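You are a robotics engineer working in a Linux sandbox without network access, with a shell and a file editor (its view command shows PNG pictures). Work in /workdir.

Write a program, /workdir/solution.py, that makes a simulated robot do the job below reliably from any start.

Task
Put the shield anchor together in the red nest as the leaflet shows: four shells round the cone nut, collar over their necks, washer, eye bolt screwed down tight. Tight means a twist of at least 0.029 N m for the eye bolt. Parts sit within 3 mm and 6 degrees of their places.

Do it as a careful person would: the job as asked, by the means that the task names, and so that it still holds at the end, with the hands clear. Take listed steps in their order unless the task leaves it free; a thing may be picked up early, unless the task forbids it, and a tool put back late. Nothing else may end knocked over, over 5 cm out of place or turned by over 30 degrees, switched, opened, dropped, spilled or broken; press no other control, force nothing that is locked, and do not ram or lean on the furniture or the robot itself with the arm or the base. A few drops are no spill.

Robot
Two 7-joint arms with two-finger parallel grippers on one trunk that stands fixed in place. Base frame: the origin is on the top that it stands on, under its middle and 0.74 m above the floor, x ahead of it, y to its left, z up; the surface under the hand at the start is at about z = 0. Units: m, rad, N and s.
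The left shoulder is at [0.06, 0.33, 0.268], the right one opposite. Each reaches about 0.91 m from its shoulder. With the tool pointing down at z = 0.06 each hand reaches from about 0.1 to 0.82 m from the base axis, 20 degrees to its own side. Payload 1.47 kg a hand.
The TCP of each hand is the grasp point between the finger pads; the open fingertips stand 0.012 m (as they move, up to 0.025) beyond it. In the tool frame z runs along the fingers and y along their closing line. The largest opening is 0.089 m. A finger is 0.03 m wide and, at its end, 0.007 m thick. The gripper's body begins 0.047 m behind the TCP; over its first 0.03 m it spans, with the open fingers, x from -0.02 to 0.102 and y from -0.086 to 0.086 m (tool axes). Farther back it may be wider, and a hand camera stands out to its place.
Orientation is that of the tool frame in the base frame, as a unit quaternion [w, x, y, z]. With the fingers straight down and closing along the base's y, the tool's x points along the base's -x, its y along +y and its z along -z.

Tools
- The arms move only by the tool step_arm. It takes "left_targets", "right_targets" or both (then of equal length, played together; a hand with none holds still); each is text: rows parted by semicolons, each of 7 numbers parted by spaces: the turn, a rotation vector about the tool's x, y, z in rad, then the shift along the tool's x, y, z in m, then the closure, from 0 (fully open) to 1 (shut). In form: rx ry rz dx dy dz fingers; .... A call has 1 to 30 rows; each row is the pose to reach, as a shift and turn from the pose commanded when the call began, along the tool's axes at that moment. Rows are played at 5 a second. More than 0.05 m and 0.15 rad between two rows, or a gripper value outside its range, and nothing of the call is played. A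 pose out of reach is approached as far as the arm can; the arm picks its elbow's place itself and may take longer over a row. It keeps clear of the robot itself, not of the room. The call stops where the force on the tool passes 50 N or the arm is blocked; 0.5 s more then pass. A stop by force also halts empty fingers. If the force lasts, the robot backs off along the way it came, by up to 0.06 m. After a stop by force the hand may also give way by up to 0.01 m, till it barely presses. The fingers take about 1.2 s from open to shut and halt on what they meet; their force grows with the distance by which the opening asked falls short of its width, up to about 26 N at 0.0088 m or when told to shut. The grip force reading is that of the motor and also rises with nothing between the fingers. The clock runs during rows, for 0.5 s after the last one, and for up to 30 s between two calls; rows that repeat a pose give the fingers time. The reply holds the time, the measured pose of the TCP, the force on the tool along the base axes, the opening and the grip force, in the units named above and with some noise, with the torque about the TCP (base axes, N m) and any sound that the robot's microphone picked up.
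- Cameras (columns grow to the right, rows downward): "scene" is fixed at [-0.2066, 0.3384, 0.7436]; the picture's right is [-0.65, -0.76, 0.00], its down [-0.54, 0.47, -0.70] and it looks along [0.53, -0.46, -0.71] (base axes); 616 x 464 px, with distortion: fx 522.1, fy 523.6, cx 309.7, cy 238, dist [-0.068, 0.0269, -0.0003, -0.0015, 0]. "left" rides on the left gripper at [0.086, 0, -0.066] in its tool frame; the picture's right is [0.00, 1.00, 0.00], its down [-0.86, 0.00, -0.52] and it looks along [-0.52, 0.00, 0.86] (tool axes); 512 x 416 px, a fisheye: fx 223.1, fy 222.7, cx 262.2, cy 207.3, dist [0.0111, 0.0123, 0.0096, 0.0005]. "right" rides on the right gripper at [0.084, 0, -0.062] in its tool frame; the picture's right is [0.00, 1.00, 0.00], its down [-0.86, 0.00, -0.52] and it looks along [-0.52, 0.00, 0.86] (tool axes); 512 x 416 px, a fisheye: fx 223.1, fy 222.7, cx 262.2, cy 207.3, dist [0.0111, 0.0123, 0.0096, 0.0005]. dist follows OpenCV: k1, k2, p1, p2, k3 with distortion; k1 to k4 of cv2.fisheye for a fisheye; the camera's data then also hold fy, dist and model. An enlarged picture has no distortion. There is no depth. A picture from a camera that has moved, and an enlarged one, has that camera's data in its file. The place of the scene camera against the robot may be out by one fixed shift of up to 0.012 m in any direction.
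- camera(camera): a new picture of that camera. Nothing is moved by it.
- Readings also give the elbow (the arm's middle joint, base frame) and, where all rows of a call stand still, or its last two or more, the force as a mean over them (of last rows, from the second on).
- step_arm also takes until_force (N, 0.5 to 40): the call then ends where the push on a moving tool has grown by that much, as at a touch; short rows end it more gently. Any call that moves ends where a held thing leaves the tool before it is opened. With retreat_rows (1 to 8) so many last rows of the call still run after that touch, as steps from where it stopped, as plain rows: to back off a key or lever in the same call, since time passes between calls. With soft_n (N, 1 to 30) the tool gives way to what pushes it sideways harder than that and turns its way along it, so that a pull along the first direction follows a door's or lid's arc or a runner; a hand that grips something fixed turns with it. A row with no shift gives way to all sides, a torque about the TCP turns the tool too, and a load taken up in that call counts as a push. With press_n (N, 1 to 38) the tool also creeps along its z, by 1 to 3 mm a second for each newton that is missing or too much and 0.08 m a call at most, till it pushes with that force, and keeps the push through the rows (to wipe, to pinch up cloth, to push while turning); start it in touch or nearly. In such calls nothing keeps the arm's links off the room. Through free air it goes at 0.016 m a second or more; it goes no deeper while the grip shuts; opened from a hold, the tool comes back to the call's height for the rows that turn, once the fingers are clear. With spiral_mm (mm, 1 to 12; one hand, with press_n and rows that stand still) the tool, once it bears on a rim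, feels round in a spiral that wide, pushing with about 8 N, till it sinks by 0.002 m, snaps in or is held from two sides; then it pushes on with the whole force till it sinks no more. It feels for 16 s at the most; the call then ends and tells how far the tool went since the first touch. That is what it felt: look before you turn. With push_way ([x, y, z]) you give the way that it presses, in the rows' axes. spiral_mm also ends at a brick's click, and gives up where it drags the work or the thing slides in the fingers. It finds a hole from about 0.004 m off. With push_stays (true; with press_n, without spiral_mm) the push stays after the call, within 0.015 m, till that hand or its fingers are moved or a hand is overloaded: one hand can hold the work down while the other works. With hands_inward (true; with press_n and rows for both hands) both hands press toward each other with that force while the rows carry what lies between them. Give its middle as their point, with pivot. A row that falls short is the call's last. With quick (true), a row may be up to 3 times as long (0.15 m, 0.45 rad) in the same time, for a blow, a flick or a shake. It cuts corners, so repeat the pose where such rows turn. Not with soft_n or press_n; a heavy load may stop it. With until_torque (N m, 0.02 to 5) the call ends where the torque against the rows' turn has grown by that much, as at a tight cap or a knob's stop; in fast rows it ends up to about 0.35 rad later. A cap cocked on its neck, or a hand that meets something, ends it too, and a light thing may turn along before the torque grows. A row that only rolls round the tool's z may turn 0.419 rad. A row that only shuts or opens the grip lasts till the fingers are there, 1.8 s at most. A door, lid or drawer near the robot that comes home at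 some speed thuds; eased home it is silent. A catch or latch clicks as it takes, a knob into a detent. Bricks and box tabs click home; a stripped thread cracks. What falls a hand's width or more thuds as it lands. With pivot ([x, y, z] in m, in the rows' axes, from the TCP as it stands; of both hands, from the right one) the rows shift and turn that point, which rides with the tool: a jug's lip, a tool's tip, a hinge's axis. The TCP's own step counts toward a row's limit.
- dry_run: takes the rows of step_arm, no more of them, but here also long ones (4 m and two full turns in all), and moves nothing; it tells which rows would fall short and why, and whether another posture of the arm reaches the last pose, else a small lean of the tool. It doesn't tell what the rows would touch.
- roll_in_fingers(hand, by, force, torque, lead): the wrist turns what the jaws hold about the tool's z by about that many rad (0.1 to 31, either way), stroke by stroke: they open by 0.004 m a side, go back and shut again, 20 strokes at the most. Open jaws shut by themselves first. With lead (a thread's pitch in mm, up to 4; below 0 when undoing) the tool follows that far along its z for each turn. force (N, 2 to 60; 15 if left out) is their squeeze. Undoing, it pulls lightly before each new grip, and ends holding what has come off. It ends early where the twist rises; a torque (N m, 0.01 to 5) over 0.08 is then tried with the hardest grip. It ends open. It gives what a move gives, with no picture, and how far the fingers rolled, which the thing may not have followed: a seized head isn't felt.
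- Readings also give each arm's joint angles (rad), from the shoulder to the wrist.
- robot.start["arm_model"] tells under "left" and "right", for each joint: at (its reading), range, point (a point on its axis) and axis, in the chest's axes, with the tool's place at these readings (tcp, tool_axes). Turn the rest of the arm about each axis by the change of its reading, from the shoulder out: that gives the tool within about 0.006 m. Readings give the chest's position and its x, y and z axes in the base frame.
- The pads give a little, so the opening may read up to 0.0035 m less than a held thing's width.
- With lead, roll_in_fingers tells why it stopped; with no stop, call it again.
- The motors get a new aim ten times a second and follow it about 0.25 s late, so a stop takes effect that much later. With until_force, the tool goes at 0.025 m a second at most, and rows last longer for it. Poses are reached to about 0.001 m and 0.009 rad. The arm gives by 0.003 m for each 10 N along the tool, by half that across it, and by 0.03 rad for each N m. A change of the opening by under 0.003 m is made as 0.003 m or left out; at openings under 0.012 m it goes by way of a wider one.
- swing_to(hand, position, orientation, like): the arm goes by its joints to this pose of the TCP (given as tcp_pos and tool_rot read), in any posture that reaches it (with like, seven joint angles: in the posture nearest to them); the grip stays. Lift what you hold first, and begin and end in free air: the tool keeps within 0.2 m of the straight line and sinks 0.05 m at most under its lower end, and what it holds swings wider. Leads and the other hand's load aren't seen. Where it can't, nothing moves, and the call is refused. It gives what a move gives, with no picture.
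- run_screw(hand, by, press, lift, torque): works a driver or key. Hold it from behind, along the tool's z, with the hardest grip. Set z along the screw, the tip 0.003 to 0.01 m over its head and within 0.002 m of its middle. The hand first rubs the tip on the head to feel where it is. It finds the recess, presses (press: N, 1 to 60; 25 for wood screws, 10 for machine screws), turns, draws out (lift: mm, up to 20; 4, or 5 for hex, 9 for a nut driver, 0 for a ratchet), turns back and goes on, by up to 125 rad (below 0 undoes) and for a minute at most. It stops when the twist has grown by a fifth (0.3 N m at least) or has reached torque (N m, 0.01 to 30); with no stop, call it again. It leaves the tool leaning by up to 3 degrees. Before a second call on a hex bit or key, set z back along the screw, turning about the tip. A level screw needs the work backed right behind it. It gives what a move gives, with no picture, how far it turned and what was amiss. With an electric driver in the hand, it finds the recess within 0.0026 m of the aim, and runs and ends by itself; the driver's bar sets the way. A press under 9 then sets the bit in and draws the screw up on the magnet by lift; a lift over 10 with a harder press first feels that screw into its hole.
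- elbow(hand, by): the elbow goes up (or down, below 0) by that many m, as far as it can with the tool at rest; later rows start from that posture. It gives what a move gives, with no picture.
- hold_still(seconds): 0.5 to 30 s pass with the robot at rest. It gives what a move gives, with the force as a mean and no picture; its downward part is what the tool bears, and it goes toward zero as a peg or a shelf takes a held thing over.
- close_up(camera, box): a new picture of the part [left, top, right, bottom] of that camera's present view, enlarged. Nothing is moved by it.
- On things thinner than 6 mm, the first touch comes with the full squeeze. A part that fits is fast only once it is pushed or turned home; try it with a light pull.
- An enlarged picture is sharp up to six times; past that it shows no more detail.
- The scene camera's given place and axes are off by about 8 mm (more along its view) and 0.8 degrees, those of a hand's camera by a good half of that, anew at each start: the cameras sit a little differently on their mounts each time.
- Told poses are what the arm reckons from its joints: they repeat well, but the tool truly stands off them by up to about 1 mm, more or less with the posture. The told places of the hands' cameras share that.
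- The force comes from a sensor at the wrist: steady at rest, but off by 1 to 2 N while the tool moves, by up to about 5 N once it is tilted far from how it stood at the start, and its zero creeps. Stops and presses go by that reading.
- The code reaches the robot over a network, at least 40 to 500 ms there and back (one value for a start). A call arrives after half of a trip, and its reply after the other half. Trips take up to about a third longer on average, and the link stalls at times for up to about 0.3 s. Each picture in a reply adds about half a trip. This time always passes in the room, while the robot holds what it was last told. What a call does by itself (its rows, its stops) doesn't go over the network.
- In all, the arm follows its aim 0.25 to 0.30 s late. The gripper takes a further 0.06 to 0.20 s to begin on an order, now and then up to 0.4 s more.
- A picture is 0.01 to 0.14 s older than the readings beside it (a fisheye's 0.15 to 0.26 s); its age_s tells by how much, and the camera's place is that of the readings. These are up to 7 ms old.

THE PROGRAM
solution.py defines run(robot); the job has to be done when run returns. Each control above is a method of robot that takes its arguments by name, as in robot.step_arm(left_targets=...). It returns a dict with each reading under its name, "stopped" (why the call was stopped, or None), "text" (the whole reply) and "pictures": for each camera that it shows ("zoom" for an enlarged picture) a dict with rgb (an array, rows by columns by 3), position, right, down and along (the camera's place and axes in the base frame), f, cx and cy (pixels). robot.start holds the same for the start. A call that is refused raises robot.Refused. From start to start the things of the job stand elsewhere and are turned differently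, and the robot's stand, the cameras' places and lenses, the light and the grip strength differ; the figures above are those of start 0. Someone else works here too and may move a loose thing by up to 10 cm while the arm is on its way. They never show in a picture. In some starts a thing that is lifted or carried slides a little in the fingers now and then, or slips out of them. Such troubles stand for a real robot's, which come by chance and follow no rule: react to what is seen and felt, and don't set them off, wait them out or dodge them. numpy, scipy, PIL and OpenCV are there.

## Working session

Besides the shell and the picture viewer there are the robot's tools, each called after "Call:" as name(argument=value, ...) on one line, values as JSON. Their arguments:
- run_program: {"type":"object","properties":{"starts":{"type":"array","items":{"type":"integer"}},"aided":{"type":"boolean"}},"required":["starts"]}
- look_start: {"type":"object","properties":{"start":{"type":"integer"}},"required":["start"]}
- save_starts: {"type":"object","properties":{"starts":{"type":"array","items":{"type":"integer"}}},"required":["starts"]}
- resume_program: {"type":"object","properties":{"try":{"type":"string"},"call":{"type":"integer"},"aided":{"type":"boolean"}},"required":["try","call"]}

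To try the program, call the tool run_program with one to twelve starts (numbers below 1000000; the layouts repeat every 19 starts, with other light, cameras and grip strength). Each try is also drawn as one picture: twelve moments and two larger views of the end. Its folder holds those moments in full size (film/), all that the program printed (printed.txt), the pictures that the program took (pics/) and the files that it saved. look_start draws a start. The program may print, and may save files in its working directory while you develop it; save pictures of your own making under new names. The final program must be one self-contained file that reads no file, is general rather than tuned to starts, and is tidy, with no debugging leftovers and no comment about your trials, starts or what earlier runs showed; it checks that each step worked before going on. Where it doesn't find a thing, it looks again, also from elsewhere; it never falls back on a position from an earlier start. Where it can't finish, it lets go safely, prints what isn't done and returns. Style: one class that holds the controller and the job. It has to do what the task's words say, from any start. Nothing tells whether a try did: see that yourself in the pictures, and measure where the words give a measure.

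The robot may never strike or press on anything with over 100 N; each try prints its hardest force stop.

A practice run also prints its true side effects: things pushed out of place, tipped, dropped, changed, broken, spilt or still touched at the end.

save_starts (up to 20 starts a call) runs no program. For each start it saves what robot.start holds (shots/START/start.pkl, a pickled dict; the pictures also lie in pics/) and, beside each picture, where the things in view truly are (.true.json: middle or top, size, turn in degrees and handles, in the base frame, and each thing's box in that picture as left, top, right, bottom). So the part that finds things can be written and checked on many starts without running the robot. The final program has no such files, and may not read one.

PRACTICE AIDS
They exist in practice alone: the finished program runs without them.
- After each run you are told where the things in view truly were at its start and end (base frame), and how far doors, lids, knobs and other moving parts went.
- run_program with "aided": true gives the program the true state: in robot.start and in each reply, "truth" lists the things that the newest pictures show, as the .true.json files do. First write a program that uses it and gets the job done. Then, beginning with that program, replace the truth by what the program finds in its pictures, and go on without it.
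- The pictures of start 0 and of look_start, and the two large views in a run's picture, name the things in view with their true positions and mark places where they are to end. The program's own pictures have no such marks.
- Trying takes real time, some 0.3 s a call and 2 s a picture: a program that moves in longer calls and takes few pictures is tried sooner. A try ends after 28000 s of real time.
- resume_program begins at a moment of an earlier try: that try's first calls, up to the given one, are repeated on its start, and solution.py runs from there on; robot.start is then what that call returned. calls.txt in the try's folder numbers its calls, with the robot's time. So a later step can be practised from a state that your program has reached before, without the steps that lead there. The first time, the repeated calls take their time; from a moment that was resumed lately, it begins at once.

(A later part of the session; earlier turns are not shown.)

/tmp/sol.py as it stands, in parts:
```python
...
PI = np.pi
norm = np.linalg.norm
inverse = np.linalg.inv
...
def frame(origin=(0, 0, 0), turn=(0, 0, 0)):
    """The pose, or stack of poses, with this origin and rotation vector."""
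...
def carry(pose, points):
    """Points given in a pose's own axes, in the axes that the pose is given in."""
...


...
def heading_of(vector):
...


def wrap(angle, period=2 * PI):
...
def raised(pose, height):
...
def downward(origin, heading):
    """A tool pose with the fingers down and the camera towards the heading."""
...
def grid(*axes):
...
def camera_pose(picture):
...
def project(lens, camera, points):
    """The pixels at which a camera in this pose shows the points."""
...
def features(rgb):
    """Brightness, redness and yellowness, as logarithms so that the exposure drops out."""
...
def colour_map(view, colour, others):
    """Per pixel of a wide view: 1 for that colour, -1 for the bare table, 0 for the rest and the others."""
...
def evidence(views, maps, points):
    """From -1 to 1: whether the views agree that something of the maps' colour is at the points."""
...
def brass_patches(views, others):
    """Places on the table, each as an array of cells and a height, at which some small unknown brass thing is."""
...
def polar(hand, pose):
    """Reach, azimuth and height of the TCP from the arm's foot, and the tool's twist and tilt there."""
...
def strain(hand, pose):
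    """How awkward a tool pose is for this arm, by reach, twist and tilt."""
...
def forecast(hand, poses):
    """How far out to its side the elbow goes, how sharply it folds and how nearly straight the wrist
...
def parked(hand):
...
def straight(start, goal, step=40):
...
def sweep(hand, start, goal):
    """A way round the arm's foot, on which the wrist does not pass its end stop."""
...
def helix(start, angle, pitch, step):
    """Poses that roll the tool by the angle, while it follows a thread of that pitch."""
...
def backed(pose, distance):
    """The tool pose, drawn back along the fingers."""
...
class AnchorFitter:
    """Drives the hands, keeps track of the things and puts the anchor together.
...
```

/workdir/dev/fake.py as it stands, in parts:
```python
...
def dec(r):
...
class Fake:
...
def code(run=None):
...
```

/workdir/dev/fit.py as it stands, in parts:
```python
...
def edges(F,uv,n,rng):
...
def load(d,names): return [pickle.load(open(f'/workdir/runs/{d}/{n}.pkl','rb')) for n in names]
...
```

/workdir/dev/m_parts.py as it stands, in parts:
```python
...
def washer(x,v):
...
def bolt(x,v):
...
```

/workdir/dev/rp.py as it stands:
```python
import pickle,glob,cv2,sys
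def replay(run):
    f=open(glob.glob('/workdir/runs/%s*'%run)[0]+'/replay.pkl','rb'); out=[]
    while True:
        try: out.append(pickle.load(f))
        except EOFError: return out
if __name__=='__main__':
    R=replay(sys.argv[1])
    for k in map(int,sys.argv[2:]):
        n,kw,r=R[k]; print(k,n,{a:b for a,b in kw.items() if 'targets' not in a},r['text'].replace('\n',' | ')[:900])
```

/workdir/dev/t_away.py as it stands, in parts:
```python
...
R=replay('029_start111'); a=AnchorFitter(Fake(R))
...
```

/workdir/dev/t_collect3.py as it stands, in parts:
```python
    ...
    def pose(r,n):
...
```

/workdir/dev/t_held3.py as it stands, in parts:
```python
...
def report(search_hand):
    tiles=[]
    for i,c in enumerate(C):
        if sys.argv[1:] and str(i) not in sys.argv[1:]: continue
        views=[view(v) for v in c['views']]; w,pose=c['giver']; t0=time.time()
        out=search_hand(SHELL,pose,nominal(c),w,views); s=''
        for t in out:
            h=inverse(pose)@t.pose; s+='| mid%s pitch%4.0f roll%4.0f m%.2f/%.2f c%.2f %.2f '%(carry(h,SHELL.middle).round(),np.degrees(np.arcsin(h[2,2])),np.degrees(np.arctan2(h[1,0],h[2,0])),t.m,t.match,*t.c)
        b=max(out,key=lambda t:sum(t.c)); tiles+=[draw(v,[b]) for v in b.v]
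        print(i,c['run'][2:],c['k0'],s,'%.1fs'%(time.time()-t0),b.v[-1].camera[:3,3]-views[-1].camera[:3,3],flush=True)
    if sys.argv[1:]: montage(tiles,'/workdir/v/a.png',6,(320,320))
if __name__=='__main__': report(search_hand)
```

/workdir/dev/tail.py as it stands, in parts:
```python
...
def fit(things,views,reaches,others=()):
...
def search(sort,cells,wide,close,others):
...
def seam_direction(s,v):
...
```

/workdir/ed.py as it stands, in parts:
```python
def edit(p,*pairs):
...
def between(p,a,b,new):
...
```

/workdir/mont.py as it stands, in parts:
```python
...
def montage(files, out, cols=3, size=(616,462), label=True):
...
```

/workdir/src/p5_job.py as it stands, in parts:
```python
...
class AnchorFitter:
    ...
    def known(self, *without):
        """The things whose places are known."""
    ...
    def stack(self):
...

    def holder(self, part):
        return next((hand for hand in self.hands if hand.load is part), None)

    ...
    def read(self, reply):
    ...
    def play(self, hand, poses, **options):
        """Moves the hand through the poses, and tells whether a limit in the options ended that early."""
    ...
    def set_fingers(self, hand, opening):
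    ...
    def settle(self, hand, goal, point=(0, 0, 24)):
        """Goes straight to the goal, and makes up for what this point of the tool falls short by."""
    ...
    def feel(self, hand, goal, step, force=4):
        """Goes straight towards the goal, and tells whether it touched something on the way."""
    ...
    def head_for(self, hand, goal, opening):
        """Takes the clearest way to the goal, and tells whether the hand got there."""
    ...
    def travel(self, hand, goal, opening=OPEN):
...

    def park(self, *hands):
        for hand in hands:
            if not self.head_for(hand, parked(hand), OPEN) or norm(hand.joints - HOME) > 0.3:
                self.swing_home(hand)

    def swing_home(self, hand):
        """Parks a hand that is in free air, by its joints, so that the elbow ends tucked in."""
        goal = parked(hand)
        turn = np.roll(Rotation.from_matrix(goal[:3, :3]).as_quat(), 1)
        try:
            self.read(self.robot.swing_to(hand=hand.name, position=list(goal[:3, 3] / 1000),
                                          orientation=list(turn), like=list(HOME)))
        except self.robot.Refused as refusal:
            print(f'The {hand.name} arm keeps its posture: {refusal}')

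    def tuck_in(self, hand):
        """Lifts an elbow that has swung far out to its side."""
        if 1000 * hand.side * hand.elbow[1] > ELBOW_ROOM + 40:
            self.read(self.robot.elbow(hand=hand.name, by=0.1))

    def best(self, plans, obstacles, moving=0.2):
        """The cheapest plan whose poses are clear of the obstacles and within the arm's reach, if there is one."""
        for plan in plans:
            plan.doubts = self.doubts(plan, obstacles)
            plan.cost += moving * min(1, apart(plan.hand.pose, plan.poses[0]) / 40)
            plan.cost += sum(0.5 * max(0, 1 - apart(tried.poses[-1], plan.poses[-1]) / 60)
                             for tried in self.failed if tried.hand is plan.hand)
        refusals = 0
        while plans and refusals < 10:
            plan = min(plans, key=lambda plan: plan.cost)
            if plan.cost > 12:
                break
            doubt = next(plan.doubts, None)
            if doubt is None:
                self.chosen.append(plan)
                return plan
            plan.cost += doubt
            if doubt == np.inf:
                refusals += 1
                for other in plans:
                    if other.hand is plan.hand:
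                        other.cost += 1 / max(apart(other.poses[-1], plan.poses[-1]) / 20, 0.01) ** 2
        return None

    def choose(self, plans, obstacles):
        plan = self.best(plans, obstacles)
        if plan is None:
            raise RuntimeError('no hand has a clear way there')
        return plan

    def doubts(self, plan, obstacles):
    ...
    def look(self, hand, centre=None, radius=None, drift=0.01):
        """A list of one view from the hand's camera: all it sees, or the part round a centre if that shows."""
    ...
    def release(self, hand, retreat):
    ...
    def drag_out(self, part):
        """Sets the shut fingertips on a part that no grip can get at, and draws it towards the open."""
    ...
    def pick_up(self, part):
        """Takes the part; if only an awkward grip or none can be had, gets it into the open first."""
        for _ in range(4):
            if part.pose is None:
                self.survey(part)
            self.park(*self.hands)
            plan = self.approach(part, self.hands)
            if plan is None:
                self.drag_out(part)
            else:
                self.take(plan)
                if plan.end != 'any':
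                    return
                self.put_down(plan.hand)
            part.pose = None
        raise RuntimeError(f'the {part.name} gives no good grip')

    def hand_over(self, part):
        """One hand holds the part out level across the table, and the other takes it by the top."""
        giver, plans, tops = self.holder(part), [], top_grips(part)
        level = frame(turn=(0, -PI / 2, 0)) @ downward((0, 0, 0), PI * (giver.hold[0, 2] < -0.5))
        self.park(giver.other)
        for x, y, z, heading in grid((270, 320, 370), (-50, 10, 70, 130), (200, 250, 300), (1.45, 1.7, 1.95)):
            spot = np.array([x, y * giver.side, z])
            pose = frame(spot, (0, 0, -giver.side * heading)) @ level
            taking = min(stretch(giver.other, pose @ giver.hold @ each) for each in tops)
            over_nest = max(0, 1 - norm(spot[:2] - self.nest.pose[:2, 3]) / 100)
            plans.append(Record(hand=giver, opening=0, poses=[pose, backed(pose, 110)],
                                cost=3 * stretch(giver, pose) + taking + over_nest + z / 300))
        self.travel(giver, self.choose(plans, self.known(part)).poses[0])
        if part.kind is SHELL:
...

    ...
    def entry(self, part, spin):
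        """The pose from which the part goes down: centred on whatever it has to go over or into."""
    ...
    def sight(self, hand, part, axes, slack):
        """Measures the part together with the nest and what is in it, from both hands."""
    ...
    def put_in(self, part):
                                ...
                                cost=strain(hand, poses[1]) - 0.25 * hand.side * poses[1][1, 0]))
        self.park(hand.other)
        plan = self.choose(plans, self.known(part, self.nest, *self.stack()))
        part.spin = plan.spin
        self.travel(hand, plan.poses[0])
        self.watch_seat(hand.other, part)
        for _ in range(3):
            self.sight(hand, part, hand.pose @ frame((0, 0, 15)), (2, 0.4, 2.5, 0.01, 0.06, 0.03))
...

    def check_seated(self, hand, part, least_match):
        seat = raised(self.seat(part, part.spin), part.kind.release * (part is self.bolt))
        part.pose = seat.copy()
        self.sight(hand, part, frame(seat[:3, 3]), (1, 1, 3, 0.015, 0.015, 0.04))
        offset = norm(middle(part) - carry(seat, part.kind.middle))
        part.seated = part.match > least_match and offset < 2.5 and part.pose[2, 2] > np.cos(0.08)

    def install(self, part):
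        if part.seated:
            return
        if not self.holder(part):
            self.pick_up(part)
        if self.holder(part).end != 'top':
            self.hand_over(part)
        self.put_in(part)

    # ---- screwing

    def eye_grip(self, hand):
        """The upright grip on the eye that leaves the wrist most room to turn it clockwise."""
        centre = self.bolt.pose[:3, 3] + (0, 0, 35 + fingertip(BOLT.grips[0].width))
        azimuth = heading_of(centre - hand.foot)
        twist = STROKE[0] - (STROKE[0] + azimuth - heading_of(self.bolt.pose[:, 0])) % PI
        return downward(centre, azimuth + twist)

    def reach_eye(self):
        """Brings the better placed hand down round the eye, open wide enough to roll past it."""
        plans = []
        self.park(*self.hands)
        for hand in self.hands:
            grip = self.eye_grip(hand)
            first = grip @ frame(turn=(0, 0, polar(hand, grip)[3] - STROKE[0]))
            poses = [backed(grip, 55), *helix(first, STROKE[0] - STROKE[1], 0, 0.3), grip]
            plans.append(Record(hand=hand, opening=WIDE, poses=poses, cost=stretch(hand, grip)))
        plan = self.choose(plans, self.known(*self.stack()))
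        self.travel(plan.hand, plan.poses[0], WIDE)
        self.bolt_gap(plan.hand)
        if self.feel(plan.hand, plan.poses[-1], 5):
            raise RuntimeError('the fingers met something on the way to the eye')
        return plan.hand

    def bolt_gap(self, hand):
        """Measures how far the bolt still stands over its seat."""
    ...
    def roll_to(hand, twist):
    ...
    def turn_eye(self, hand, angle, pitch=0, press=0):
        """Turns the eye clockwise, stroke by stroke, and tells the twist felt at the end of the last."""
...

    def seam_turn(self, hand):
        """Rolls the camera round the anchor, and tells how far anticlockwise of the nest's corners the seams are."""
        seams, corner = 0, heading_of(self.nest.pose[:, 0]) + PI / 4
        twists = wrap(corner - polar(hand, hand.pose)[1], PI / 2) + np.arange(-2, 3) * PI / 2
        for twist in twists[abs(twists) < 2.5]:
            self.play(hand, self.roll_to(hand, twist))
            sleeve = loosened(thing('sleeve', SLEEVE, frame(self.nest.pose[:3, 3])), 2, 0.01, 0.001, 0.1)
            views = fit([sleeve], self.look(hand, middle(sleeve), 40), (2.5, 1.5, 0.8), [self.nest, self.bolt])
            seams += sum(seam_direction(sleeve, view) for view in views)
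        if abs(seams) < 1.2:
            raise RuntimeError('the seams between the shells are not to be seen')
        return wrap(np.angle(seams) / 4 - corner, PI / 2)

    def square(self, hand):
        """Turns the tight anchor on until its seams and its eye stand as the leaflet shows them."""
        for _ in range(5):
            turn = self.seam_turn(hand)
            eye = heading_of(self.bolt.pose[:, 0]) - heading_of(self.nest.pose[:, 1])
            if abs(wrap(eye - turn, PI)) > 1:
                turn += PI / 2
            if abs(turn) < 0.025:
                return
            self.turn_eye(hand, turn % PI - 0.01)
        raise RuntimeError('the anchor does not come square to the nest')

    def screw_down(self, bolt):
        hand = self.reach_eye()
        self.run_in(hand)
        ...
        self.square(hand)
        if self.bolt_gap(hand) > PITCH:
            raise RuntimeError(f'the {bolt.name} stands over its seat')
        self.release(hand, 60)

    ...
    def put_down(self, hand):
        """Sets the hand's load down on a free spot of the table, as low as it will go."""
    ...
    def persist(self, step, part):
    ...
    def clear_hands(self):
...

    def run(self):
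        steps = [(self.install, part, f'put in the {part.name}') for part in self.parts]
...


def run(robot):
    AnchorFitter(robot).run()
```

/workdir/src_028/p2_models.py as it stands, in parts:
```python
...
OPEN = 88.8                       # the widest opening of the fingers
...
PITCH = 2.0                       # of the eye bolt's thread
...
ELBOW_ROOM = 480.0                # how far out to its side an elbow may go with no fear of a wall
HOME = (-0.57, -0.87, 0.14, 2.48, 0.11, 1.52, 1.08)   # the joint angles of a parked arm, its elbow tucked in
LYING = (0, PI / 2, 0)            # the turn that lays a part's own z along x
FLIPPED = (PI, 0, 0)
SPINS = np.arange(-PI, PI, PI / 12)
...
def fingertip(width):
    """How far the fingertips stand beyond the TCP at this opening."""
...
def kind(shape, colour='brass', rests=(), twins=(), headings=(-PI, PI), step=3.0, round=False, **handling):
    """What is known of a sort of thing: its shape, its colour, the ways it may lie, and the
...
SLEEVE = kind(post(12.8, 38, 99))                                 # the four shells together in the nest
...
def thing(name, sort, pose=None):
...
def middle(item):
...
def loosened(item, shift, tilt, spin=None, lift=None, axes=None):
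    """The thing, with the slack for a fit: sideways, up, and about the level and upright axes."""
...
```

```bash
cd /workdir; cat runs/029_start113/printed.txt; python lg.py 029_start113 434 1100 "eye bolt" washer | grep -v dry | cut -c1-170
```

```text
Trying again, since the shell 1 does not sit right.
Trying again, since the collar slipped out of the left hand.
Trying again, since the left arm was stopped: stopped in row 12 (left hand): the arm was blocked (forearm on something outside); the commanded pose is now the measured one.
Trying again, since the eye bolt slipped out of the left hand.
Trying again, since the eye bolt is not to be seen.
Trying again, since the eye bolt is not to be seen.
Trying again, since the eye bolt is not to be seen.
Trying again, since the eye bolt is not where it was.
Trying again, since the eye bolt is not where it was.
Trying again, since the eye bolt slipped out of the right hand.
Trying again, since the eye bolt does not come tight.
The shield anchor is together and its eye bolt is tight.
t=2622 real=4782 cpu=577
#434 sight washer [166.3 -5.7 112.4] tilt(0.4 0.8 +1) hd-77 m0.82/309 [39]
#440 plan right cost 0.97 gap 20.2 elbow 475 fold 3.05 wrist 0.75 open 30 side polar [195.2 111.9 34.8 49.2 16.5 5.7]
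#443 locate eye bolt [-36.1 -144.7 17.2] tilt(-72.7 17.3 +0) hd163 m0.77/186 [40]
#444 plan right cost 0.83 gap 15.0 elbow 474 fold 3.04 wrist 0.75 open 30 side polar [196.7 111.6 35. 49.7 15.8 6.5]
#451 locate eye bolt [-36.4 -145.1 17.4] tilt(-72.6 17.4 +0) hd163 m0.87/179 [41]
#458 took eye bolt side right w15.0
#459 plan right cost 1.08 gap 28.4 elbow 469 fold 2.86 wrist 1.22 open 0 polar [269.1 21.3 200. 90.4 90. 0.7]
#461 plan left cost 0.28 gap 30.0 elbow 288 fold 2.47 wrist 1.07 open 27 top polar [477.1 -65.3 279.6 71.9 -0.8 -9.2]
#466 locate eye bolt [264.8 -114.2 222.3] tilt(-2.8 7.5 +1) hd-174 m0.83/301 [42]
#467 plan left cost 0.26 gap 30.0 elbow 288 fold 2.02 wrist 1.10 open 27 top polar [480.7 -65.2 282.6 71.3 -0.6 -8. ]
#475 locate eye bolt [264.4 -114.4 221.6] tilt(-2.7 7.5 +1) hd-173 m0.82/295 [43]
#480 release right [264.4 -114.8 221.7] tilt(-2.7 7.3 +1) hd-173 m0.63/0 F [-0.3 -0.5 -3.6]
#482 took eye bolt top left w12.3
#485 plan left cost 0.26 gap 30.0 elbow 328 fold 2.52 wrist 1.12 open 0 polar [350.9 -72.6 187. 87.5 -0. -0. ]
#486 stop: stopped in row 5 (left hand): the held thing left the tool; the commanded pose is now the measured one
#486 TROUBLE in play : the eye bolt slipped out of the left hand 
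#497 sight eye bolt [161.8 -3.3 113.3] tilt(1.2 1.2 +1) hd-169 m0.21/389 [44]
#535 aloft BOLT nest 4 [136.2 -69.4 17.5] tilt(-80.6 3.5 +0) hd176 m0.54/705 [45]
#535 aloft BOLT bolt holder 5 [136.6 -68.6 17. ] tilt(-80.3 3.6 +0) hd176 m0.52/924 [46]
#571 aloft BOLT nest 6 [136.2 -69.3 18.2] tilt(-80.6 3.9 +0) hd176 m0.50/1018 [47]
#571 aloft BOLT bolt holder 4 [136.7 -68.4 16.7] tilt(-80.1 3.7 +0) hd176 m0.55/735 [48]
#607 TROUBLE in survey : the eye bolt is not to be seen 
#646 aloft BOLT nest 5 [135.9 -69.4 17.5] tilt(-80.5 3.6 +0) hd176 m0.54/884 [49]
#646 aloft BOLT bolt holder 5 [136.5 -68.7 16.9] tilt(-80.2 3.4 +0) hd177 m0.52/911 [50]
#682 aloft BOLT nest 6 [136.1 -69.6 18.4] tilt(-80.3 3.8 +0) hd176 m0.51/1014 [52]
#682 aloft BOLT bolt holder 4 [136.6 -68.3 16.6] tilt(-80.1 3.8 +0) hd176 m0.54/734 [53]
#718 TROUBLE in survey : the eye bolt is not to be seen 
#757 aloft BOLT nest 5 [135.9 -69.5 18.3] tilt(-80.7 3.5 +0) hd177 m0.53/760 [55]
#793 aloft BOLT nest 6 [136.5 -69.4 19. ] tilt(-80.3 3.7 +0) hd176 m0.50/1019 [57]
#793 aloft BOLT bolt holder 4 [136.6 -68.4 17.1] tilt(-80.0 3.8 +0) hd176 m0.55/740 [58]
#829 TROUBLE in survey : the eye bolt is not to be seen 
#868 aloft BOLT nest 5 [136.4 -69.7 18.8] tilt(-80.2 3.6 +0) hd176 m0.60/902 [60]
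#868 washer [167.7 -5.1 112.4] tilt(-0.4 0.9 +1) hd-77 m0.24/111
#868 eye bolt [136.4 -69.7 18.8] tilt(-80.2 3.6 +0) hd176 m0.60/389
#871 plan left cost 2.66 gap 6.9 elbow 313 fold 2.48 wrist 0.97 open 30 side polar [428. -72.2 45.4 -108.2 -4.2 15.7]
#874 locate eye bolt [134.8 -69.3 18.5] tilt(-78.8 3.7 +0) hd176 m0.61/206 [61]
#875 plan left cost 3.03 gap 11.5 elbow 233 fold 2.12 wrist 0.96 open 30 side polar [431.3 -71. 48.8 -109.4 -2.6 14.8]
#881 locate eye bolt [135.7 -69.5 18.6] tilt(-79.2 4.1 +0) hd176 m0.69/202 [62]
#888 took eye bolt side left w15.0
#889 plan left cost 0.88 gap 30.0 elbow 442 fold 2.34 wrist 1.10 open 0 polar [364.1 -15.6 200. -96.2 -89.5 9.6]
#892 plan right cost 0.37 gap 30.0 elbow 262 fold 2.46 wrist 1.06 open 27 top polar [498.8 54.6 318.5 -76.3 4.3 -17.8]
#896 TROUBLE in believe : the eye bolt is not where it was 
#899 plan left cost 0.89 gap 30.0 elbow 416 fold 2.54 wrist 1.67 open 0 polar [336.7 -15.7 200. -81.7 -89.1 -12.9]
#901 plan right cost 0.51 gap 30.0 elbow 281 fold 2.45 wrist 1.06 open 27 top polar [505.1 53.2 318.4 -60.8 9. -16. ]
#905 TROUBLE in believe : the eye bolt is not where it was 
#906 PUT DOWN
#908 plan left cost 2.22 gap 19.0 elbow 363 fold 2.54 wrist 0.56 open 0 polar [449.4 -57.7 45.1 -90. -9.2 0. ]
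#910 touched; to go [-0.6 0.6 -100.8] tcp z 142.9
#910 release left [244.5 -86.1 115.9] tilt(-56.6 -31.9 +0) hd-148 m0.60/389 F [-0.4 -0.1 -1.6]
#951 washer [167.7 -5.1 112.4] tilt(-0.4 0.9 +1) hd-77 m0.24/111
#951 eye bolt [259.9 -96.2 17.9] tilt(57.5 31.1 +0) hd31 m0.64/389
#954 plan right cost 0.28 gap 30.0 elbow 304 fold 2.74 wrist 0.64 open 30 side polar [290.7 50.8 37.8 -19. -0.5 9.3]
#956 locate eye bolt [259.6 -94.8 18. ] tilt(57.7 31.1 +0) hd31 m0.72/186 [64]
#957 plan right cost 0.13 gap 30.0 elbow 304 fold 2.75 wrist 0.63 open 30 side polar [291.4 51. 37.7 -19.4 0. 8.7]
#963 locate eye bolt [259.2 -94.8 17.9] tilt(57.7 31.0 +0) hd31 m0.80/174 [65]
#970 stop: stopped in row 1 (right hand): the held thing left the tool; the commanded pose is now the measured one
#970 TROUBLE in play : the eye bolt slipped out of the right hand 
#1009 washer [167.7 -5.1 112.4] tilt(-0.4 0.9 +1) hd-77 m0.24/111
#1009 eye bolt [262.5 -106.2 17.5] tilt(54.9 35.1 +0) hd35 m0.67/389
#1012 plan right cost 0.50 gap 30.0 elbow 347 fold 2.90 wrist 0.48 open 30 side polar [280.7 48. 34.3 -13. 12.9 -2.2]
#1014 locate eye bolt [262.2 -105.1 17.4] tilt(54.8 35.1 +0) hd35 m0.73/183 [67]
#1015 plan right cost 0.42 gap 30.0 elbow 347 fold 2.89 wrist 0.50 open 30 side polar [281.4 48.2 34.4 -13.2 13.9 -1.9]
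#1022 locate eye bolt [261.9 -104.7 17.4] tilt(54.9 35.1 +0) hd35 m0.79/175 [68]
#1029 took eye bolt side right w15.0
#1030 plan right cost 0.92 gap 25.2 elbow 374 fold 2.82 wrist 0.78 open 0 polar [385.4 44.7 200. 52.7 71.6 -54.5]
#1032 plan left cost 0.34 gap 17.5 elbow 301 fold 2.46 wrist 1.31 open 27 top polar [370.5 -45.8 282.9 53.2 0.1 0.1]
#1036 locate eye bolt [316.6 75.6 221.1] tilt(0.7 6.5 +1) hd-176 m0.56/332 [69]
#1037 plan left cost 0.94 gap 30.0 elbow 312 fold 2.33 wrist 1.27 open 27 top polar [357.1 -43.9 281.6 47.6 -5.2 -4. ]
#1041 locate eye bolt [318.7 75.3 223.8] tilt(-1.1 11.7 +1) hd175 m0.85/326 [70]
#1042 plan left cost 0.76 gap 30.0 elbow 325 fold 2.41 wrist 1.21 open 27 top polar [353.6 -43.3 283.4 38.1 -7.7 -8.9]
#1046 locate eye bolt [318.4 75.2 223.9] tilt(-1.2 11.8 +1) hd175 m0.81/320 [71]
#1047 plan left cost 0.09 gap 30.0 elbow 325 fold 2.41 wrist 1.21 open 27 top polar [353.3 -43.3 283.5 38.2 -7.7 -9. ]
#1055 locate eye bolt [318. 75.3 222.5] tilt(-1.2 11.9 +1) hd175 m0.82/277 [72]
#1060 release right [317.9 75.2 222.5] tilt(-1.2 11.9 +1) hd175 m0.67/389 F [0. 0.6 -2.7]
#1062 took eye bolt top left w12.3
#1066 plan left cost 0.44 gap 30.0 elbow 381 fold 2.54 wrist 1.00 open 0 polar [351.8 -72.3 189. -92.9 0. 0. ]
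#1074 sight eye bolt [168.5 -4.6 220.1] tilt(0.4 -0.2 +1) hd15 m0.85/356 slid [1. -0.4 1.8 -0.1 0.5 0.1] [73]
#1078 touched; to go [-0.8 2.1 -65.6] tcp z 250.2
#1083 sight eye bolt [167. -4.2 217.5] tilt(0.0 -0.4 +1) hd15 m0.85/357 slid [-0.4 0.2 0.6 0.4 -0.2 -0.4] [74]
#1088 release left [164.3 -5.4 129.2] tilt(0.2 0.2 +1) hd15 m0.85/357 F [-1.1 0.5 3.4]
#1094 sight eye bolt [164.4 -5.2 127.8] tilt(-0.1 -0.1 +1) hd15 m0.81/363 [75]
#1098 plan left cost 0.22 gap 30.0 elbow 358 fold 2.57 wrist 0.92 open 75 polar [351.1 -72.7 186.7 87.5 -0. -0. ]
```

```bash
cd /workdir; cp -r src src_029; python - <<'EOF'
from ed import *
J='src/p5_job.py'
edit('src/p2_models.py',"""HOME = (-0.57, -0.87, 0.14, 2.48, 0.11, 1.52, 1.08)   # the joint angles of a parked arm, its elbow tucked in
""","""HOME = (-0.57, -0.87, 0.14, 2.48, 0.11, 1.52, 1.08)        # the joint angles of a parked arm, its elbow tucked in
ELBOW_OUT = (0.5, -1.04, -0.49, 2.46, -0.42, 1.66, 1.77)   # the same, its elbow held away from the other arm
""")
between(J,"    def park(self, *hands):","    def best(self","""    def park(self, *hands):
        for hand in hands:
            self.tuck_in(hand, sweep(hand, hand.pose, parked(hand)))
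            if not self.head_for(hand, parked(hand), OPEN) or norm(hand.joints - HOME) > 0.3:
                self.swing(hand, HOME)

    def swing(self, hand, posture):
        \"\"\"Parks a hand that is in free air by its joints, so that the arm ends in this posture.\"\"\"
        goal = parked(hand)
        turn = np.roll(Rotation.from_matrix(goal[:3, :3]).as_quat(), 1)
        try:
            self.read(self.robot.swing_to(hand=hand.name, position=list(goal[:3, 3] / 1000),
                                          orientation=list(turn), like=list(posture)))
        except self.robot.Refused as refusal:
            print(f'The {hand.name} arm keeps its posture: {refusal}')

    def tuck_in(self, hand, way=()):
        \"\"\"Lifts an elbow that is far out to its side, or would get there on this way.\"\"\"
        if forecast(hand, [hand.pose, *way])[0] > ELBOW_ROOM + 35:
            self.read(self.robot.elbow(hand=hand.name, by=0.1))

    def make_room(self, hand):
        \"\"\"Parks the other arm. A hand that is close by its foot comes out while that arm holds its elbow away.\"\"\"
        self.park(hand.other)
        if norm(hand.pose[:2, 3] - hand.other.foot[:2]) < 260:
            self.swing(hand.other, ELBOW_OUT)
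            self.travel(hand, frame((240, 0, 250) - hand.pose[:3, 3]) @ hand.pose)
            self.swing(hand.other, HOME)

""")
edit(J,"""        short = re.search(r'fall short: row ([\\d, ]+)', self.robot.dry_run(**self.rows(plan.hand, way))['text'])
        rows = [int(row) for row in short[1].split(',')] if short else [0]
        return 0.2 * rows[-1] if rows[-1] <= min(len(rows), len(way) // 2 - 1) else np.inf
""","""        text = self.robot.dry_run(**self.rows(plan.hand, way))['text']
        short = re.search(r'fall short: row ([\\d, ]+)', text)
        rows = [int(row) for row in short[1].split(',')] if short else [0]
        if 'meet the other arm' in text or rows[-1] > min(len(rows), len(way) // 2 - 1):
            return np.inf
        return 0.2 * rows[-1]
""")
edit(J,"""        self.park(giver.other)
        for x, y, z""","""        self.make_room(giver)
        for x, y, z""")
edit(J,"""        self.park(hand.other)
        plan = self.choose(plans, self.known(part, self.nest, *self.stack()))""","""        self.make_room(hand)
        plan = self.choose(plans, self.known(part, self.nest, *self.stack()))""")
between(J,"    def check_seated(self","    # ---- screwing","""    def check_seated(self, hand, part, least_match):
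        seat = self.seat(part, part.spin)
        part.pose = raised(seat, part.kind.release * (part is self.bolt))
        expected = carry(inverse(self.nest.pose), middle(part))
        self.sight(hand, part, frame(part.pose[:3, 3]), (1, 1, 3, 0.015, 0.015, 0.04))
        offset = norm(middle(part) - carry(self.nest.pose, expected))
        leeway = 5 if part is self.washer else 2.5
        part.seated = part.match > least_match and offset < leeway and part.pose[2, 2] > np.cos(0.08)

    def gather(self, part):
        \"\"\"Shuts a free hand loosely round the topmost part from two sides: that centres a washer, and
        brings in shells that lean out. Tells whether the part is still in its place.\"\"\"
        width, plans = 2 * part.shape.edges[:, 0].max() + 1.4, []
        opening = width + 20

        def round_it(spin):
            return downward((*self.entry(part, 0)[:2, 3], 92 + fingertip(width)), heading_of(self.nest.pose[:, 0]) + spin)

        for hand in self.hands:
            for spin in () if hand.load else SPINS[::6]:
                poses = [backed(round_it(spin), 55), round_it(spin), *helix(round_it(spin), PI / 2, 0, 0.3)]
                plans.append(Record(hand=hand, opening=opening, poses=poses, spin=spin,
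                                    cost=strain(hand, poses[1]) + strain(hand, poses[-1])))
        self.park(*self.hands)
        plan = self.choose(plans, self.known(*self.stack()))
        hand = plan.hand
        self.travel(hand, plan.poses[0], opening)
        self.check_seated(hand, part, 0.45)
        if part.seated:
            self.settle(hand, backed(round_it(plan.spin), 40))
            if self.feel(hand, round_it(plan.spin), 5):
                raise RuntimeError(f'the fingers met something on the way down round the {part.name}')
            for spin in (plan.spin, plan.spin - PI / 2):
                self.settle(hand, round_it(spin))
                self.set_fingers(hand, width)
                self.set_fingers(hand, opening)
            self.release(hand, 55)
            for shell in self.shells:
                shell.pose = self.seat(shell, shell.spin)
            self.check_seated(hand, part, 0.45)
        return part.seated

    def install(self, part):
        for hand in self.hands:
            if hand.load and hand.load is not part:
                self.put_down(hand)
        if part.seated or (part is self.collar or part is self.bolt) and not self.gather(self.stack()[-1]):
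            return
        if not self.holder(part):
            self.pick_up(part)
        if self.holder(part).end != 'top':
            self.hand_over(part)
        self.put_in(part)

""")
between(J,"    def seam_turn(self","    def screw_down(","""    def seam_turn(self, hand):
        \"\"\"Rolls the camera round the anchor, and tells how far anticlockwise of the nest's corners the seams are.\"\"\"
        seams, corner = [], heading_of(self.nest.pose[:, 0]) + PI / 4
        twists = wrap(corner - polar(hand, hand.pose)[1] - PI / 4, PI / 2) + np.array([-3, -1, 1, 3]) * PI / 4
        for twist in np.clip(twists, -2.5, 2.5):
            self.play(hand, self.roll_to(hand, twist))
            sleeve = loosened(thing('sleeve', SLEEVE, frame(self.nest.pose[:3, 3])), 2, 0.01, 0.001, 0.1)
            views = fit([sleeve], self.look(hand, middle(sleeve), 40), (2.5, 1.5, 0.8), [self.nest, self.bolt])
            seams += [seam_direction(sleeve, view) for view in views]
        clearest = sum(seam * abs(seam) ** 7 for seam in seams)
        if abs(clearest) < 0.2:
            raise RuntimeError('the seams between the shells are not to be seen')
        return wrap(np.angle(clearest) / 4 - corner, PI / 2)

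    def square(self, hand):
        \"\"\"Turns the tight anchor on until its seams and its eye stand as the leaflet shows them.\"\"\"
        for tolerance in (0.03, 0.03, 0.04, 0.05, 0.06):
            turn = self.seam_turn(hand)
            eye = heading_of(self.bolt.pose[:, 0]) - heading_of(self.nest.pose[:, 1])
            if abs(wrap(eye - turn, PI)) > 1:
                turn += PI / 2
            if abs(turn) < tolerance:
                return
            self.turn_eye(hand, turn % PI - 0.01)
        raise RuntimeError('the anchor does not come square to the nest')

""")
edit(J,"""        if self.bolt_gap(hand) > PITCH:
            raise RuntimeError(f'the {bolt.name} stands over its seat')""","""        if abs(self.bolt_gap(hand)) > PITCH:
            raise RuntimeError(f'the {bolt.name} does not sit on the washer')""")
edit(J,"""        self.park(hand.other)
        plan = self.choose(plans, self.known(hand.load))
        self.travel(hand, plan.poses[0])
        self.feel(hand, raised(plan.poses[-1], -3), 4)
        self.release(hand, 60)
""","""        self.make_room(hand)
        part, plan = hand.load, self.choose(plans, self.known(hand.load))
        self.travel(hand, plan.poses[0])
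        self.feel(hand, raised(plan.poses[-1], -3), 4, 6)
        self.release(hand, 60)
        part.pose = None
""")
edit(J,"""                self.put_down(plan.hand)
            part.pose = None
""","""                self.put_down(plan.hand)
""")
edit(J,"""            if plan is None:
                self.drag_out(part)
""","""            if plan is None:
                self.drag_out(part)
                part.pose = None
""")
between(J,"    def run(self):","def run(robot)","""    def assemble(self):
        \"\"\"Puts the parts in one after the other, and goes back to one that has come off again.\"\"\"
        for part in 3 * self.parts:
            if part is self.next_part():
                self.persist(self.install, part)
        if self.next_part():
            raise RuntimeError(f'the {self.next_part().name} does not stay in its place')
        self.persist(self.screw_down, self.bolt)

    def run(self):
        try:
            for hand in self.hands:
                self.play(hand, straight(hand.pose, raised(hand.pose, max(0, 320 - hand.pose[2, 3]))))
            for hand in self.hands:
                self.swing(hand, HOME)
            self.assemble()
            print('The shield anchor is together and its eye bolt is tight.')
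        except (RuntimeError, self.robot.Refused) as trouble:
            steps = [f'put in the {part.name}' for part in self.parts if not part.seated]
            print(f'Stopped, since {trouble}. Not done:', ', '.join([*steps, 'screw the eye bolt down tight']))
        try:
            self.clear_hands()
        except (RuntimeError, self.robot.Refused) as trouble:
            print(f'The hands are not clear, since {trouble}.')


""")
edit(J,"""    def holder(self, part):""","""    def next_part(self):
        return next((part for part in self.parts if not part.seated), None)

    def holder(self, part):""")
EOF
cat ed.py; grep -n "swing_home" src/* dev/tail.py; grep -E "seam |SEAMS" runs/029_start100/log.txt | head -40 | tr '\n' ' ' | sed 's/ \+/ /g'
```

```text
def edit(p,*pairs):
    p='/workdir/'+p; s=open(p).read()
    for a,b in zip(pairs[::2],pairs[1::2]):
        assert s.count(a)==1,(s.count(a),a)
        s=s.replace(a,b)
    open(p,'w').write(s)
def between(p,a,b,new):
    p='/workdir/'+p; s=open(p).read(); assert s.count(a)==1,(s.count(a),a); i=s.index(a); j=s.index(b,i+1) if b else len(s); open(p,'w').write(s[:i]+new+s[j:])
 1066 #598 seam 89.9 1.00 1068 #600 seam 0.2 1.00 1070 #602 seam 15.4 0.58 1070 #602 SEAMS -41.8 [56] 1089 #612 seam 13.1 0.71 1091 #614 seam 59.2 0.95 1093 #616 seam 37.6 1.00 1153 #645 seam 12.4 0.79 1154 #647 seam 47.8 1.00 1156 #649 seam 56.7 0.98 1212 #677 seam 67.8 0.74 1214 #679 seam 62.5 0.96 1216 #681 seam 69.7 1.00 1216 #681 SEAMS 21.6 [61] 1225 #687 seam 73.3 0.54 1227 #689 seam 44.5 1.00 1228 #691 seam 48.7 1.00 1228 #691 SEAMS 5.5 [62] 1238 #697 seam 72.4 0.59 1239 #699 seam 40.6 1.00 1241 #701 seam 45.0 0.99 1241 #701 SEAMS 2.0 [63] 1250 #707 seam 72.3 0.44 1252 #709 seam 36.6 1.00 1254 #711 seam 41.8 0.97 1254 #711 SEAMS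 -3.1 [64] 1273 #721 seam 47.0 1.00 1275 #723 seam 18.2 0.50 1277 #725 seam 62.5 0.86 1277 #725 SEAMS 5.6 [65] 1343 #758 seam 59.9 0.91 1345 #760 seam 20.8 0.60 1347 #762 seam 49.6 0.98 1347 #762 SEAMS 5.0 [68] 1356 #768 seam 71.3 0.66 1358 #770 seam 45.0 1.00 1360 #772 seam 49.5 1.00 1360 #772 SEAMS 6.8 [69] 1369 #778 seam 71.6 0.67 1371 #780 seam 40.8 1.00 
```

```bash
cd /workdir; ls runs/029_start114/*.pkl runs/029_start101/*.pkl runs/029_start100/*.pkl; cat runs/029_start101/printed.txt | uniq -c; python lg.py 029_start101 364 560 washer | grep -v dry | cut -c1-170 | head -30; cat dev/t_survey.py
```

```text
runs/029_start100/replay.pkl
runs/029_start100/state100.pkl
runs/029_start100/state142.pkl
runs/029_start100/state184.pkl
runs/029_start100/state226.pkl
runs/029_start100/state265.pkl
runs/029_start100/state350.pkl
runs/029_start100/state4.pkl
runs/029_start100/state431.pkl
runs/029_start100/state502.pkl
runs/029_start101/replay.pkl
runs/029_start101/state127.pkl
runs/029_start101/state170.pkl
runs/029_start101/state213.pkl
runs/029_start101/state326.pkl
runs/029_start101/state364.pkl
runs/029_start101/state4.pkl
runs/029_start101/state73.pkl
runs/029_start114/replay.pkl
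runs/029_start114/state1039.pkl
runs/029_start114/state1117.pkl
runs/029_start114/state1317.pkl
runs/029_start114/state1353.pkl
runs/029_start114/state1420.pkl
runs/029_start114/state183.pkl
runs/029_start114/state295.pkl
runs/029_start114/state4.pkl
runs/029_start114/state74.pkl
      1 Trying again, since the shell 1 does not sit right.
      1 Trying again, since the shell 4 slipped out of the left hand.
      1 Trying again, since the washer slipped out of the right hand.
      2 Trying again, since no hand has a clear way there.
      1 Trying again, since the washer is not where it was.
      1 Trying again, since no hand has a clear way there.
      2 Trying again, since the washer is not where it was.
      1 Trying again, since no hand has a clear way there.
      1 Trying again, since the washer is not where it was.
      2 Trying again, since no hand has a clear way there.
      1 Stopped, since the washer gives trouble again and again. Not done: put in the washer, put in the eye bolt, screw the eye bolt down tight
      1 t=2708 real=4318 cpu=810
#364 sight collar [317.7 94.6 99.8] tilt(0.8 0.0 +1) hd169 m0.77/416 [36]
#368 plan right cost 0.66 gap 8.4 elbow 330 fold 2.70 wrist 0.47 open 45 top polar [345. 26.3 44.4 17.7 -0. -0. ]
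#371 locate washer [367.9 -175.4 22.7] tilt(0.5 -0.1 +1) hd-75 m0.96/116 [37]
#372 plan right cost 0.54 gap 8.3 elbow 329 fold 2.70 wrist 0.47 open 45 top polar [344.5 26.7 44.4 18.3 -0. -0. ]
#378 locate washer [366.8 -176.2 22.7] tilt(0.5 0.2 +1) hd-75 m0.95/111 [38]
#385 TROUBLE in play : the washer slipped out of the right hand 
#431 aloft WASHER shell holder 5 [292.5 71.2 3.6] tilt(-88.6 0.8 +0) hd179 m0.49/468 [41]
#467 aloft WASHER bolt holder 4 [518.2 -186.7 51.6] tilt(40.6 1.0 +1) hd171 m0.58/317 [42]
#467 washer [518.2 -186.7 51.6] tilt(40.6 1.0 +1) hd171 m0.58/0
#470 plan left cost 4.80 gap 3.9 elbow 344 fold 2.49 wrist 0.59 open 45 any polar [675.6 -49.6 60. 46.3 18.7 -25.7]
#473 locate washer [537.5 -172.2 51.4] tilt(37.7 1.9 +1) hd-179 m0.60/55 [43]
#473 NO PLAN
#473 DRAG washer
#475 NO PLAN
#475 TROUBLE in choose : no hand has a clear way there 
#553 aloft WASHER bolt holder 4 [517.4 -186.2 53.5] tilt(40.4 1.1 +1) hd-173 m0.73/313 [46]
#553 washer [517.4 -186.2 53.5] tilt(40.4 1.1 +1) hd-173 m0.73/0
#558 plan left cost 4.88 gap 7.2 elbow 313 fold 2.49 wrist 0.90 open 45 any polar [678.2 -49.8 62. 53.9 26.9 -16.2]
import sys,pickle,glob,json,cv2,time,copy
sys.path.insert(0,'/workdir/dev')
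from rp import replay
cv2.setNumThreads(1)
class Done(BaseException): pass
class Fake:
    class Refused(Exception): pass
    def __init__(s,R): s.R=R; s.k=0; s.start=s.dec(R[0][2])
    def dec(s,r):
        r=dict(r)
        if r.get('pictures'): r['pictures']={k:dict(p,rgb=cv2.imdecode(p['rgb'],1)) for k,p in r['pictures'].items()}
        return r
    def __getattr__(s,name):
        def call(**kw):
            s.k+=1
            if s.k>=len(s.R) or s.R[s.k][0]!=name: raise Done()
            return s.dec(s.R[s.k][2])
        return call
for run in sys.argv[1:]:
    src=open('/workdir/runs/%s/solution.py'%run).read().split('# ===== development only')[0]; G={}; exec(src,G); np=G['np']; norm=np.linalg.norm
    start=int(run.split('start')[1])%19
    T={t['name']:np.array(t['centre'][:2])*1000 for f in glob.glob('/workdir/shots/%d/pics/*.true.json'%start) for t in json.load(open(f))['things']}
    rob=Fake(replay(run)); A=G['AnchorFitter']; orig=A.find_on_table; n=[0]
    nsurv=open('/workdir/runs/%s/log.txt'%run).read().count('survey for')
    out=[]
    def fot(s,wide):
        k=rob.k
        for cells in G['brass_patches'](wide,s.known()):
            views=s.close_ups(np.r_[cells.mean(0),10],norm(np.ptp(cells,axis=0))/2+15)
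            if views:
                res=[]
                for nm in('BOLT','SHELL','NUT','WASHER','COLLAR'):
                    f=G['search'](G[nm],cells,wide,views,s.known())
                    if f.match>.35: res.append('%s m%.2f M%.2f n%d'%(nm,f.match,f.merit,f.seen))
                d={q[-4:]:norm(cells-T[q],axis=1).min() for q in('eye bolt','cone nut','shield collar') if q in T}
                print(run,'#%d'%k,[q for q in d if d[q]<8],cells.mean(0).round(),len(cells),'views',len(views),*res,sep=' | ',flush=True)
        rob.k=k; orig(s,wide)
        raise Done()
    A.find_on_table=fot
    try: A(rob).run()
    except Done: pass
```

```bash
cd /workdir; ls runs/029_start101/film | tail -4; sed -n '386,432p' runs/029_start101/calls.txt | awk '{printf "%s:%s ",$1,substr($4,1,4)}'
```

```text
08_1309s.png
09_1820s.png
10_2244s.png
11_2709s.png
386:step 387:step 388:step 389:step 390:step 391:step 392:step 393:step 394:came 395:came 396:clos 397:clos 398:clos 399:clos 400:clos 401:step 402:step 403:step 404:step 405:came 406:came 407:clos 408:clos 409:clos 410:clos 411:clos 412:clos 413:step 414:step 415:came 416:came 417:clos 418:clos 419:clos 420:clos 421:clos 422:clos 423:clos 424:clos 425:clos 426:clos 427:clos 428:clos 429:clos 430:clos 431:clos 432:step 
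```

View /workdir/runs/029_start101/film.png

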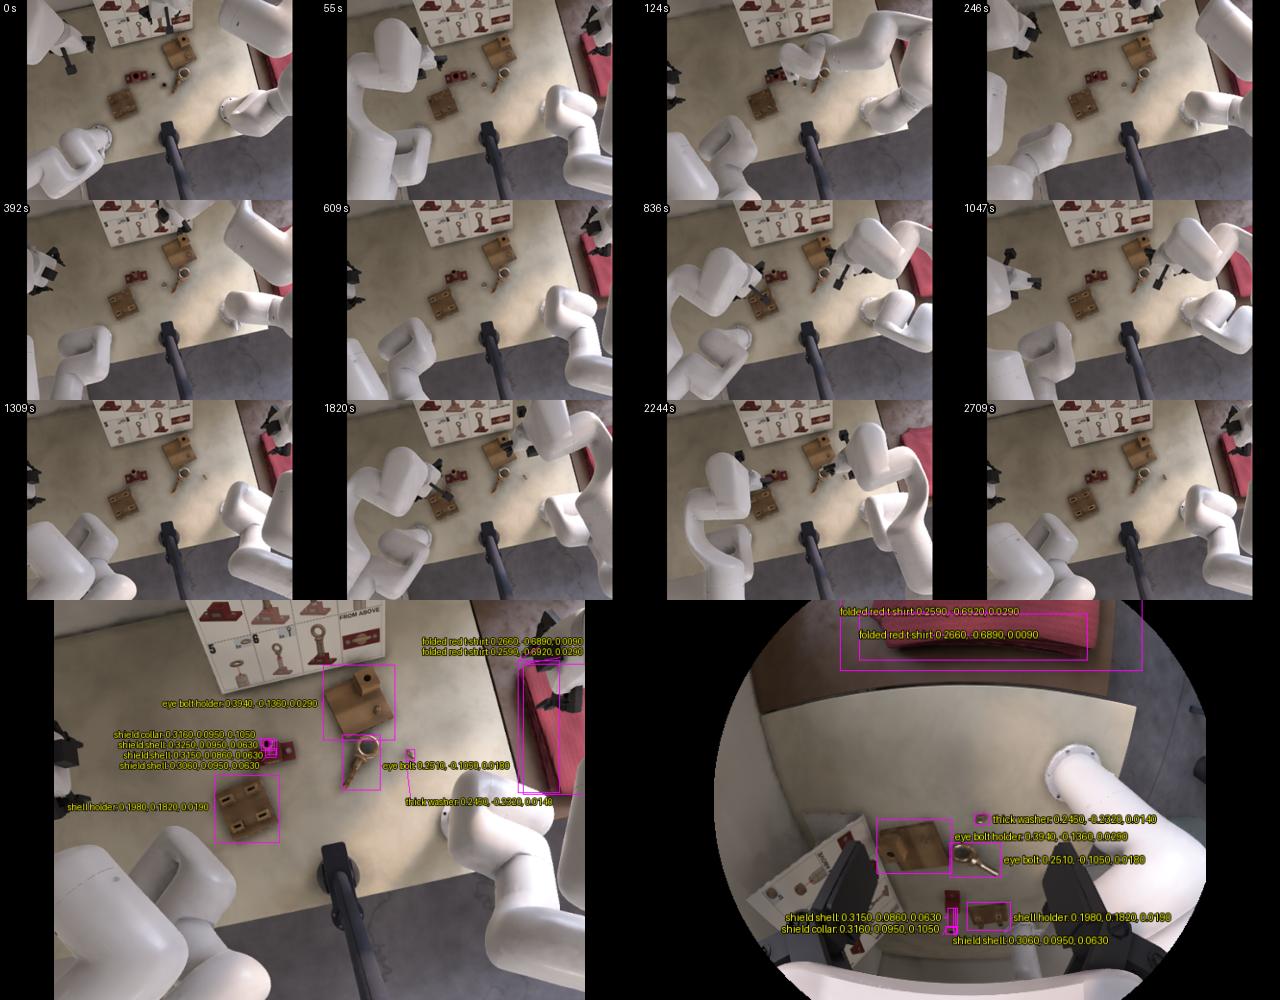

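```bash
cd /workdir; cat > dev/t_edge.py <<'EOF'
from fake import *
G=code(); globals().update(G)
run='029_start101'; R=replay(run); a=AnchorFitter(Fake(R)); st=pickle.load(open('/workdir/runs/%s/state364.pkl'%run,'rb'))
for t in a.fixtures+a.parts: t.pose=st[t.name]
a.washer.pose=a.bolt.pose=None
for h in a.hands: h.mount=st[h.name]
def view(k,drift):
    n,kw,r=R[k]; r=dec(r); h=[x for x in a.hands if x.name==kw['camera']][0]
    j=k
    while R[j][0] in('camera','close_up','dry_run'): j-=1
    a.read(R[j][2]); p=r['pictures'][h.name if n=='camera' else 'zoom']
    return Record(image=features(p['rgb']),lens=p,drift=drift,fields={},blind=False,camera=camera_pose(p)@inverse(h.told_mount)@h.mount,hands=[Record(shape=e.shape,pose=e.pose) for e in a.hands])
cams=[k for k in range(386,700) if R[k][0]=='camera']; print(cams)
W=np.array([245,-232])
for s in range(0,18,6):
    wide=[view(k,.7) for k in cams[s:s+6]]
    maps=[colour_map(v,'brass',a.known()) for v in wide]
    cells=grid(np.arange(-24,25,3.)+W[0],np.arange(-24,25,3.)+W[1])
    print('cells>.55/.3',[(h,int((evidence(wide,maps,np.insert(cells,2,h,1))>.55).sum()),int((evidence(wide,maps,np.insert(cells,2,h,1))>.3).sum())) for h in (4,10,17,26)])
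    for c,h in brass_patches(wide,a.known()): print('  patch',c.mean(0),len(c),h)
    if s==0:
        tiles=[]
        for v,m in zip(wide,maps):
            u=project(v.lens,v.camera,np.r_[W,14]).round().astype(int)
            if 20<u[0]<490 and 20<u[1]<395:
                sl=np.s_[u[1]-20:u[1]+20,u[0]-20:u[0]+20]
                tiles+=[cv2.resize(v.lens['rgb'][sl][:,:,::-1],(240,240),interpolation=0),cv2.resize(np.dstack([(m[sl]*120+127).astype(np.uint8)]*3),(240,240),interpolation=0)]
        from mont import montage; montage(tiles,'/workdir/v/a.png',6,(240,240))
EOF
cd dev; python t_edge.py
```

```text
[394, 395, 405, 406, 415, 416, 436, 437, 447, 448, 455, 456, 480, 481, 491, 492, 501, 502, 522, 523, 533, 534, 541, 542, 568, 569, 579, 580, 589, 590, 610, 611, 621, 622, 629, 630, 655, 656, 666, 667, 676, 677, 699]
cells>.55/.3 [(4, 4, 8), (10, 9, 9), (17, 7, 7), (26, 0, 1)]
  patch [ 229.06 -487.22] 1279 140
  patch [ 245.42 -231.12] 72 20
  patch [ 275.01 -122.79] 575 20
  patch [ 582.25 -492.53] 269 140
cells>.55/.3 [(4, 8, 9), (10, 9, 9), (17, 8, 8), (26, 2, 2)]
  patch [ 194.63 -488.98] 911 140
  patch [ 269.59 -116.33] 720 20
  patch [ 246.42 -230.58] 78 20
  patch [ 433.33 -493.  ] 45 20
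  patch [ 561.   -492.43] 220 20
cells>.55/.3 [(4, 5, 5), (10, 11, 11), (17, 5, 5), (26, 2, 3)]
  patch [ 235.75 -487.53] 1256 140
  patch [ 272.47 -120.61] 621 20
  patch [ 246.04 -230.27] 77 20
  patch [ 594.96 -492.61] 218 140
```

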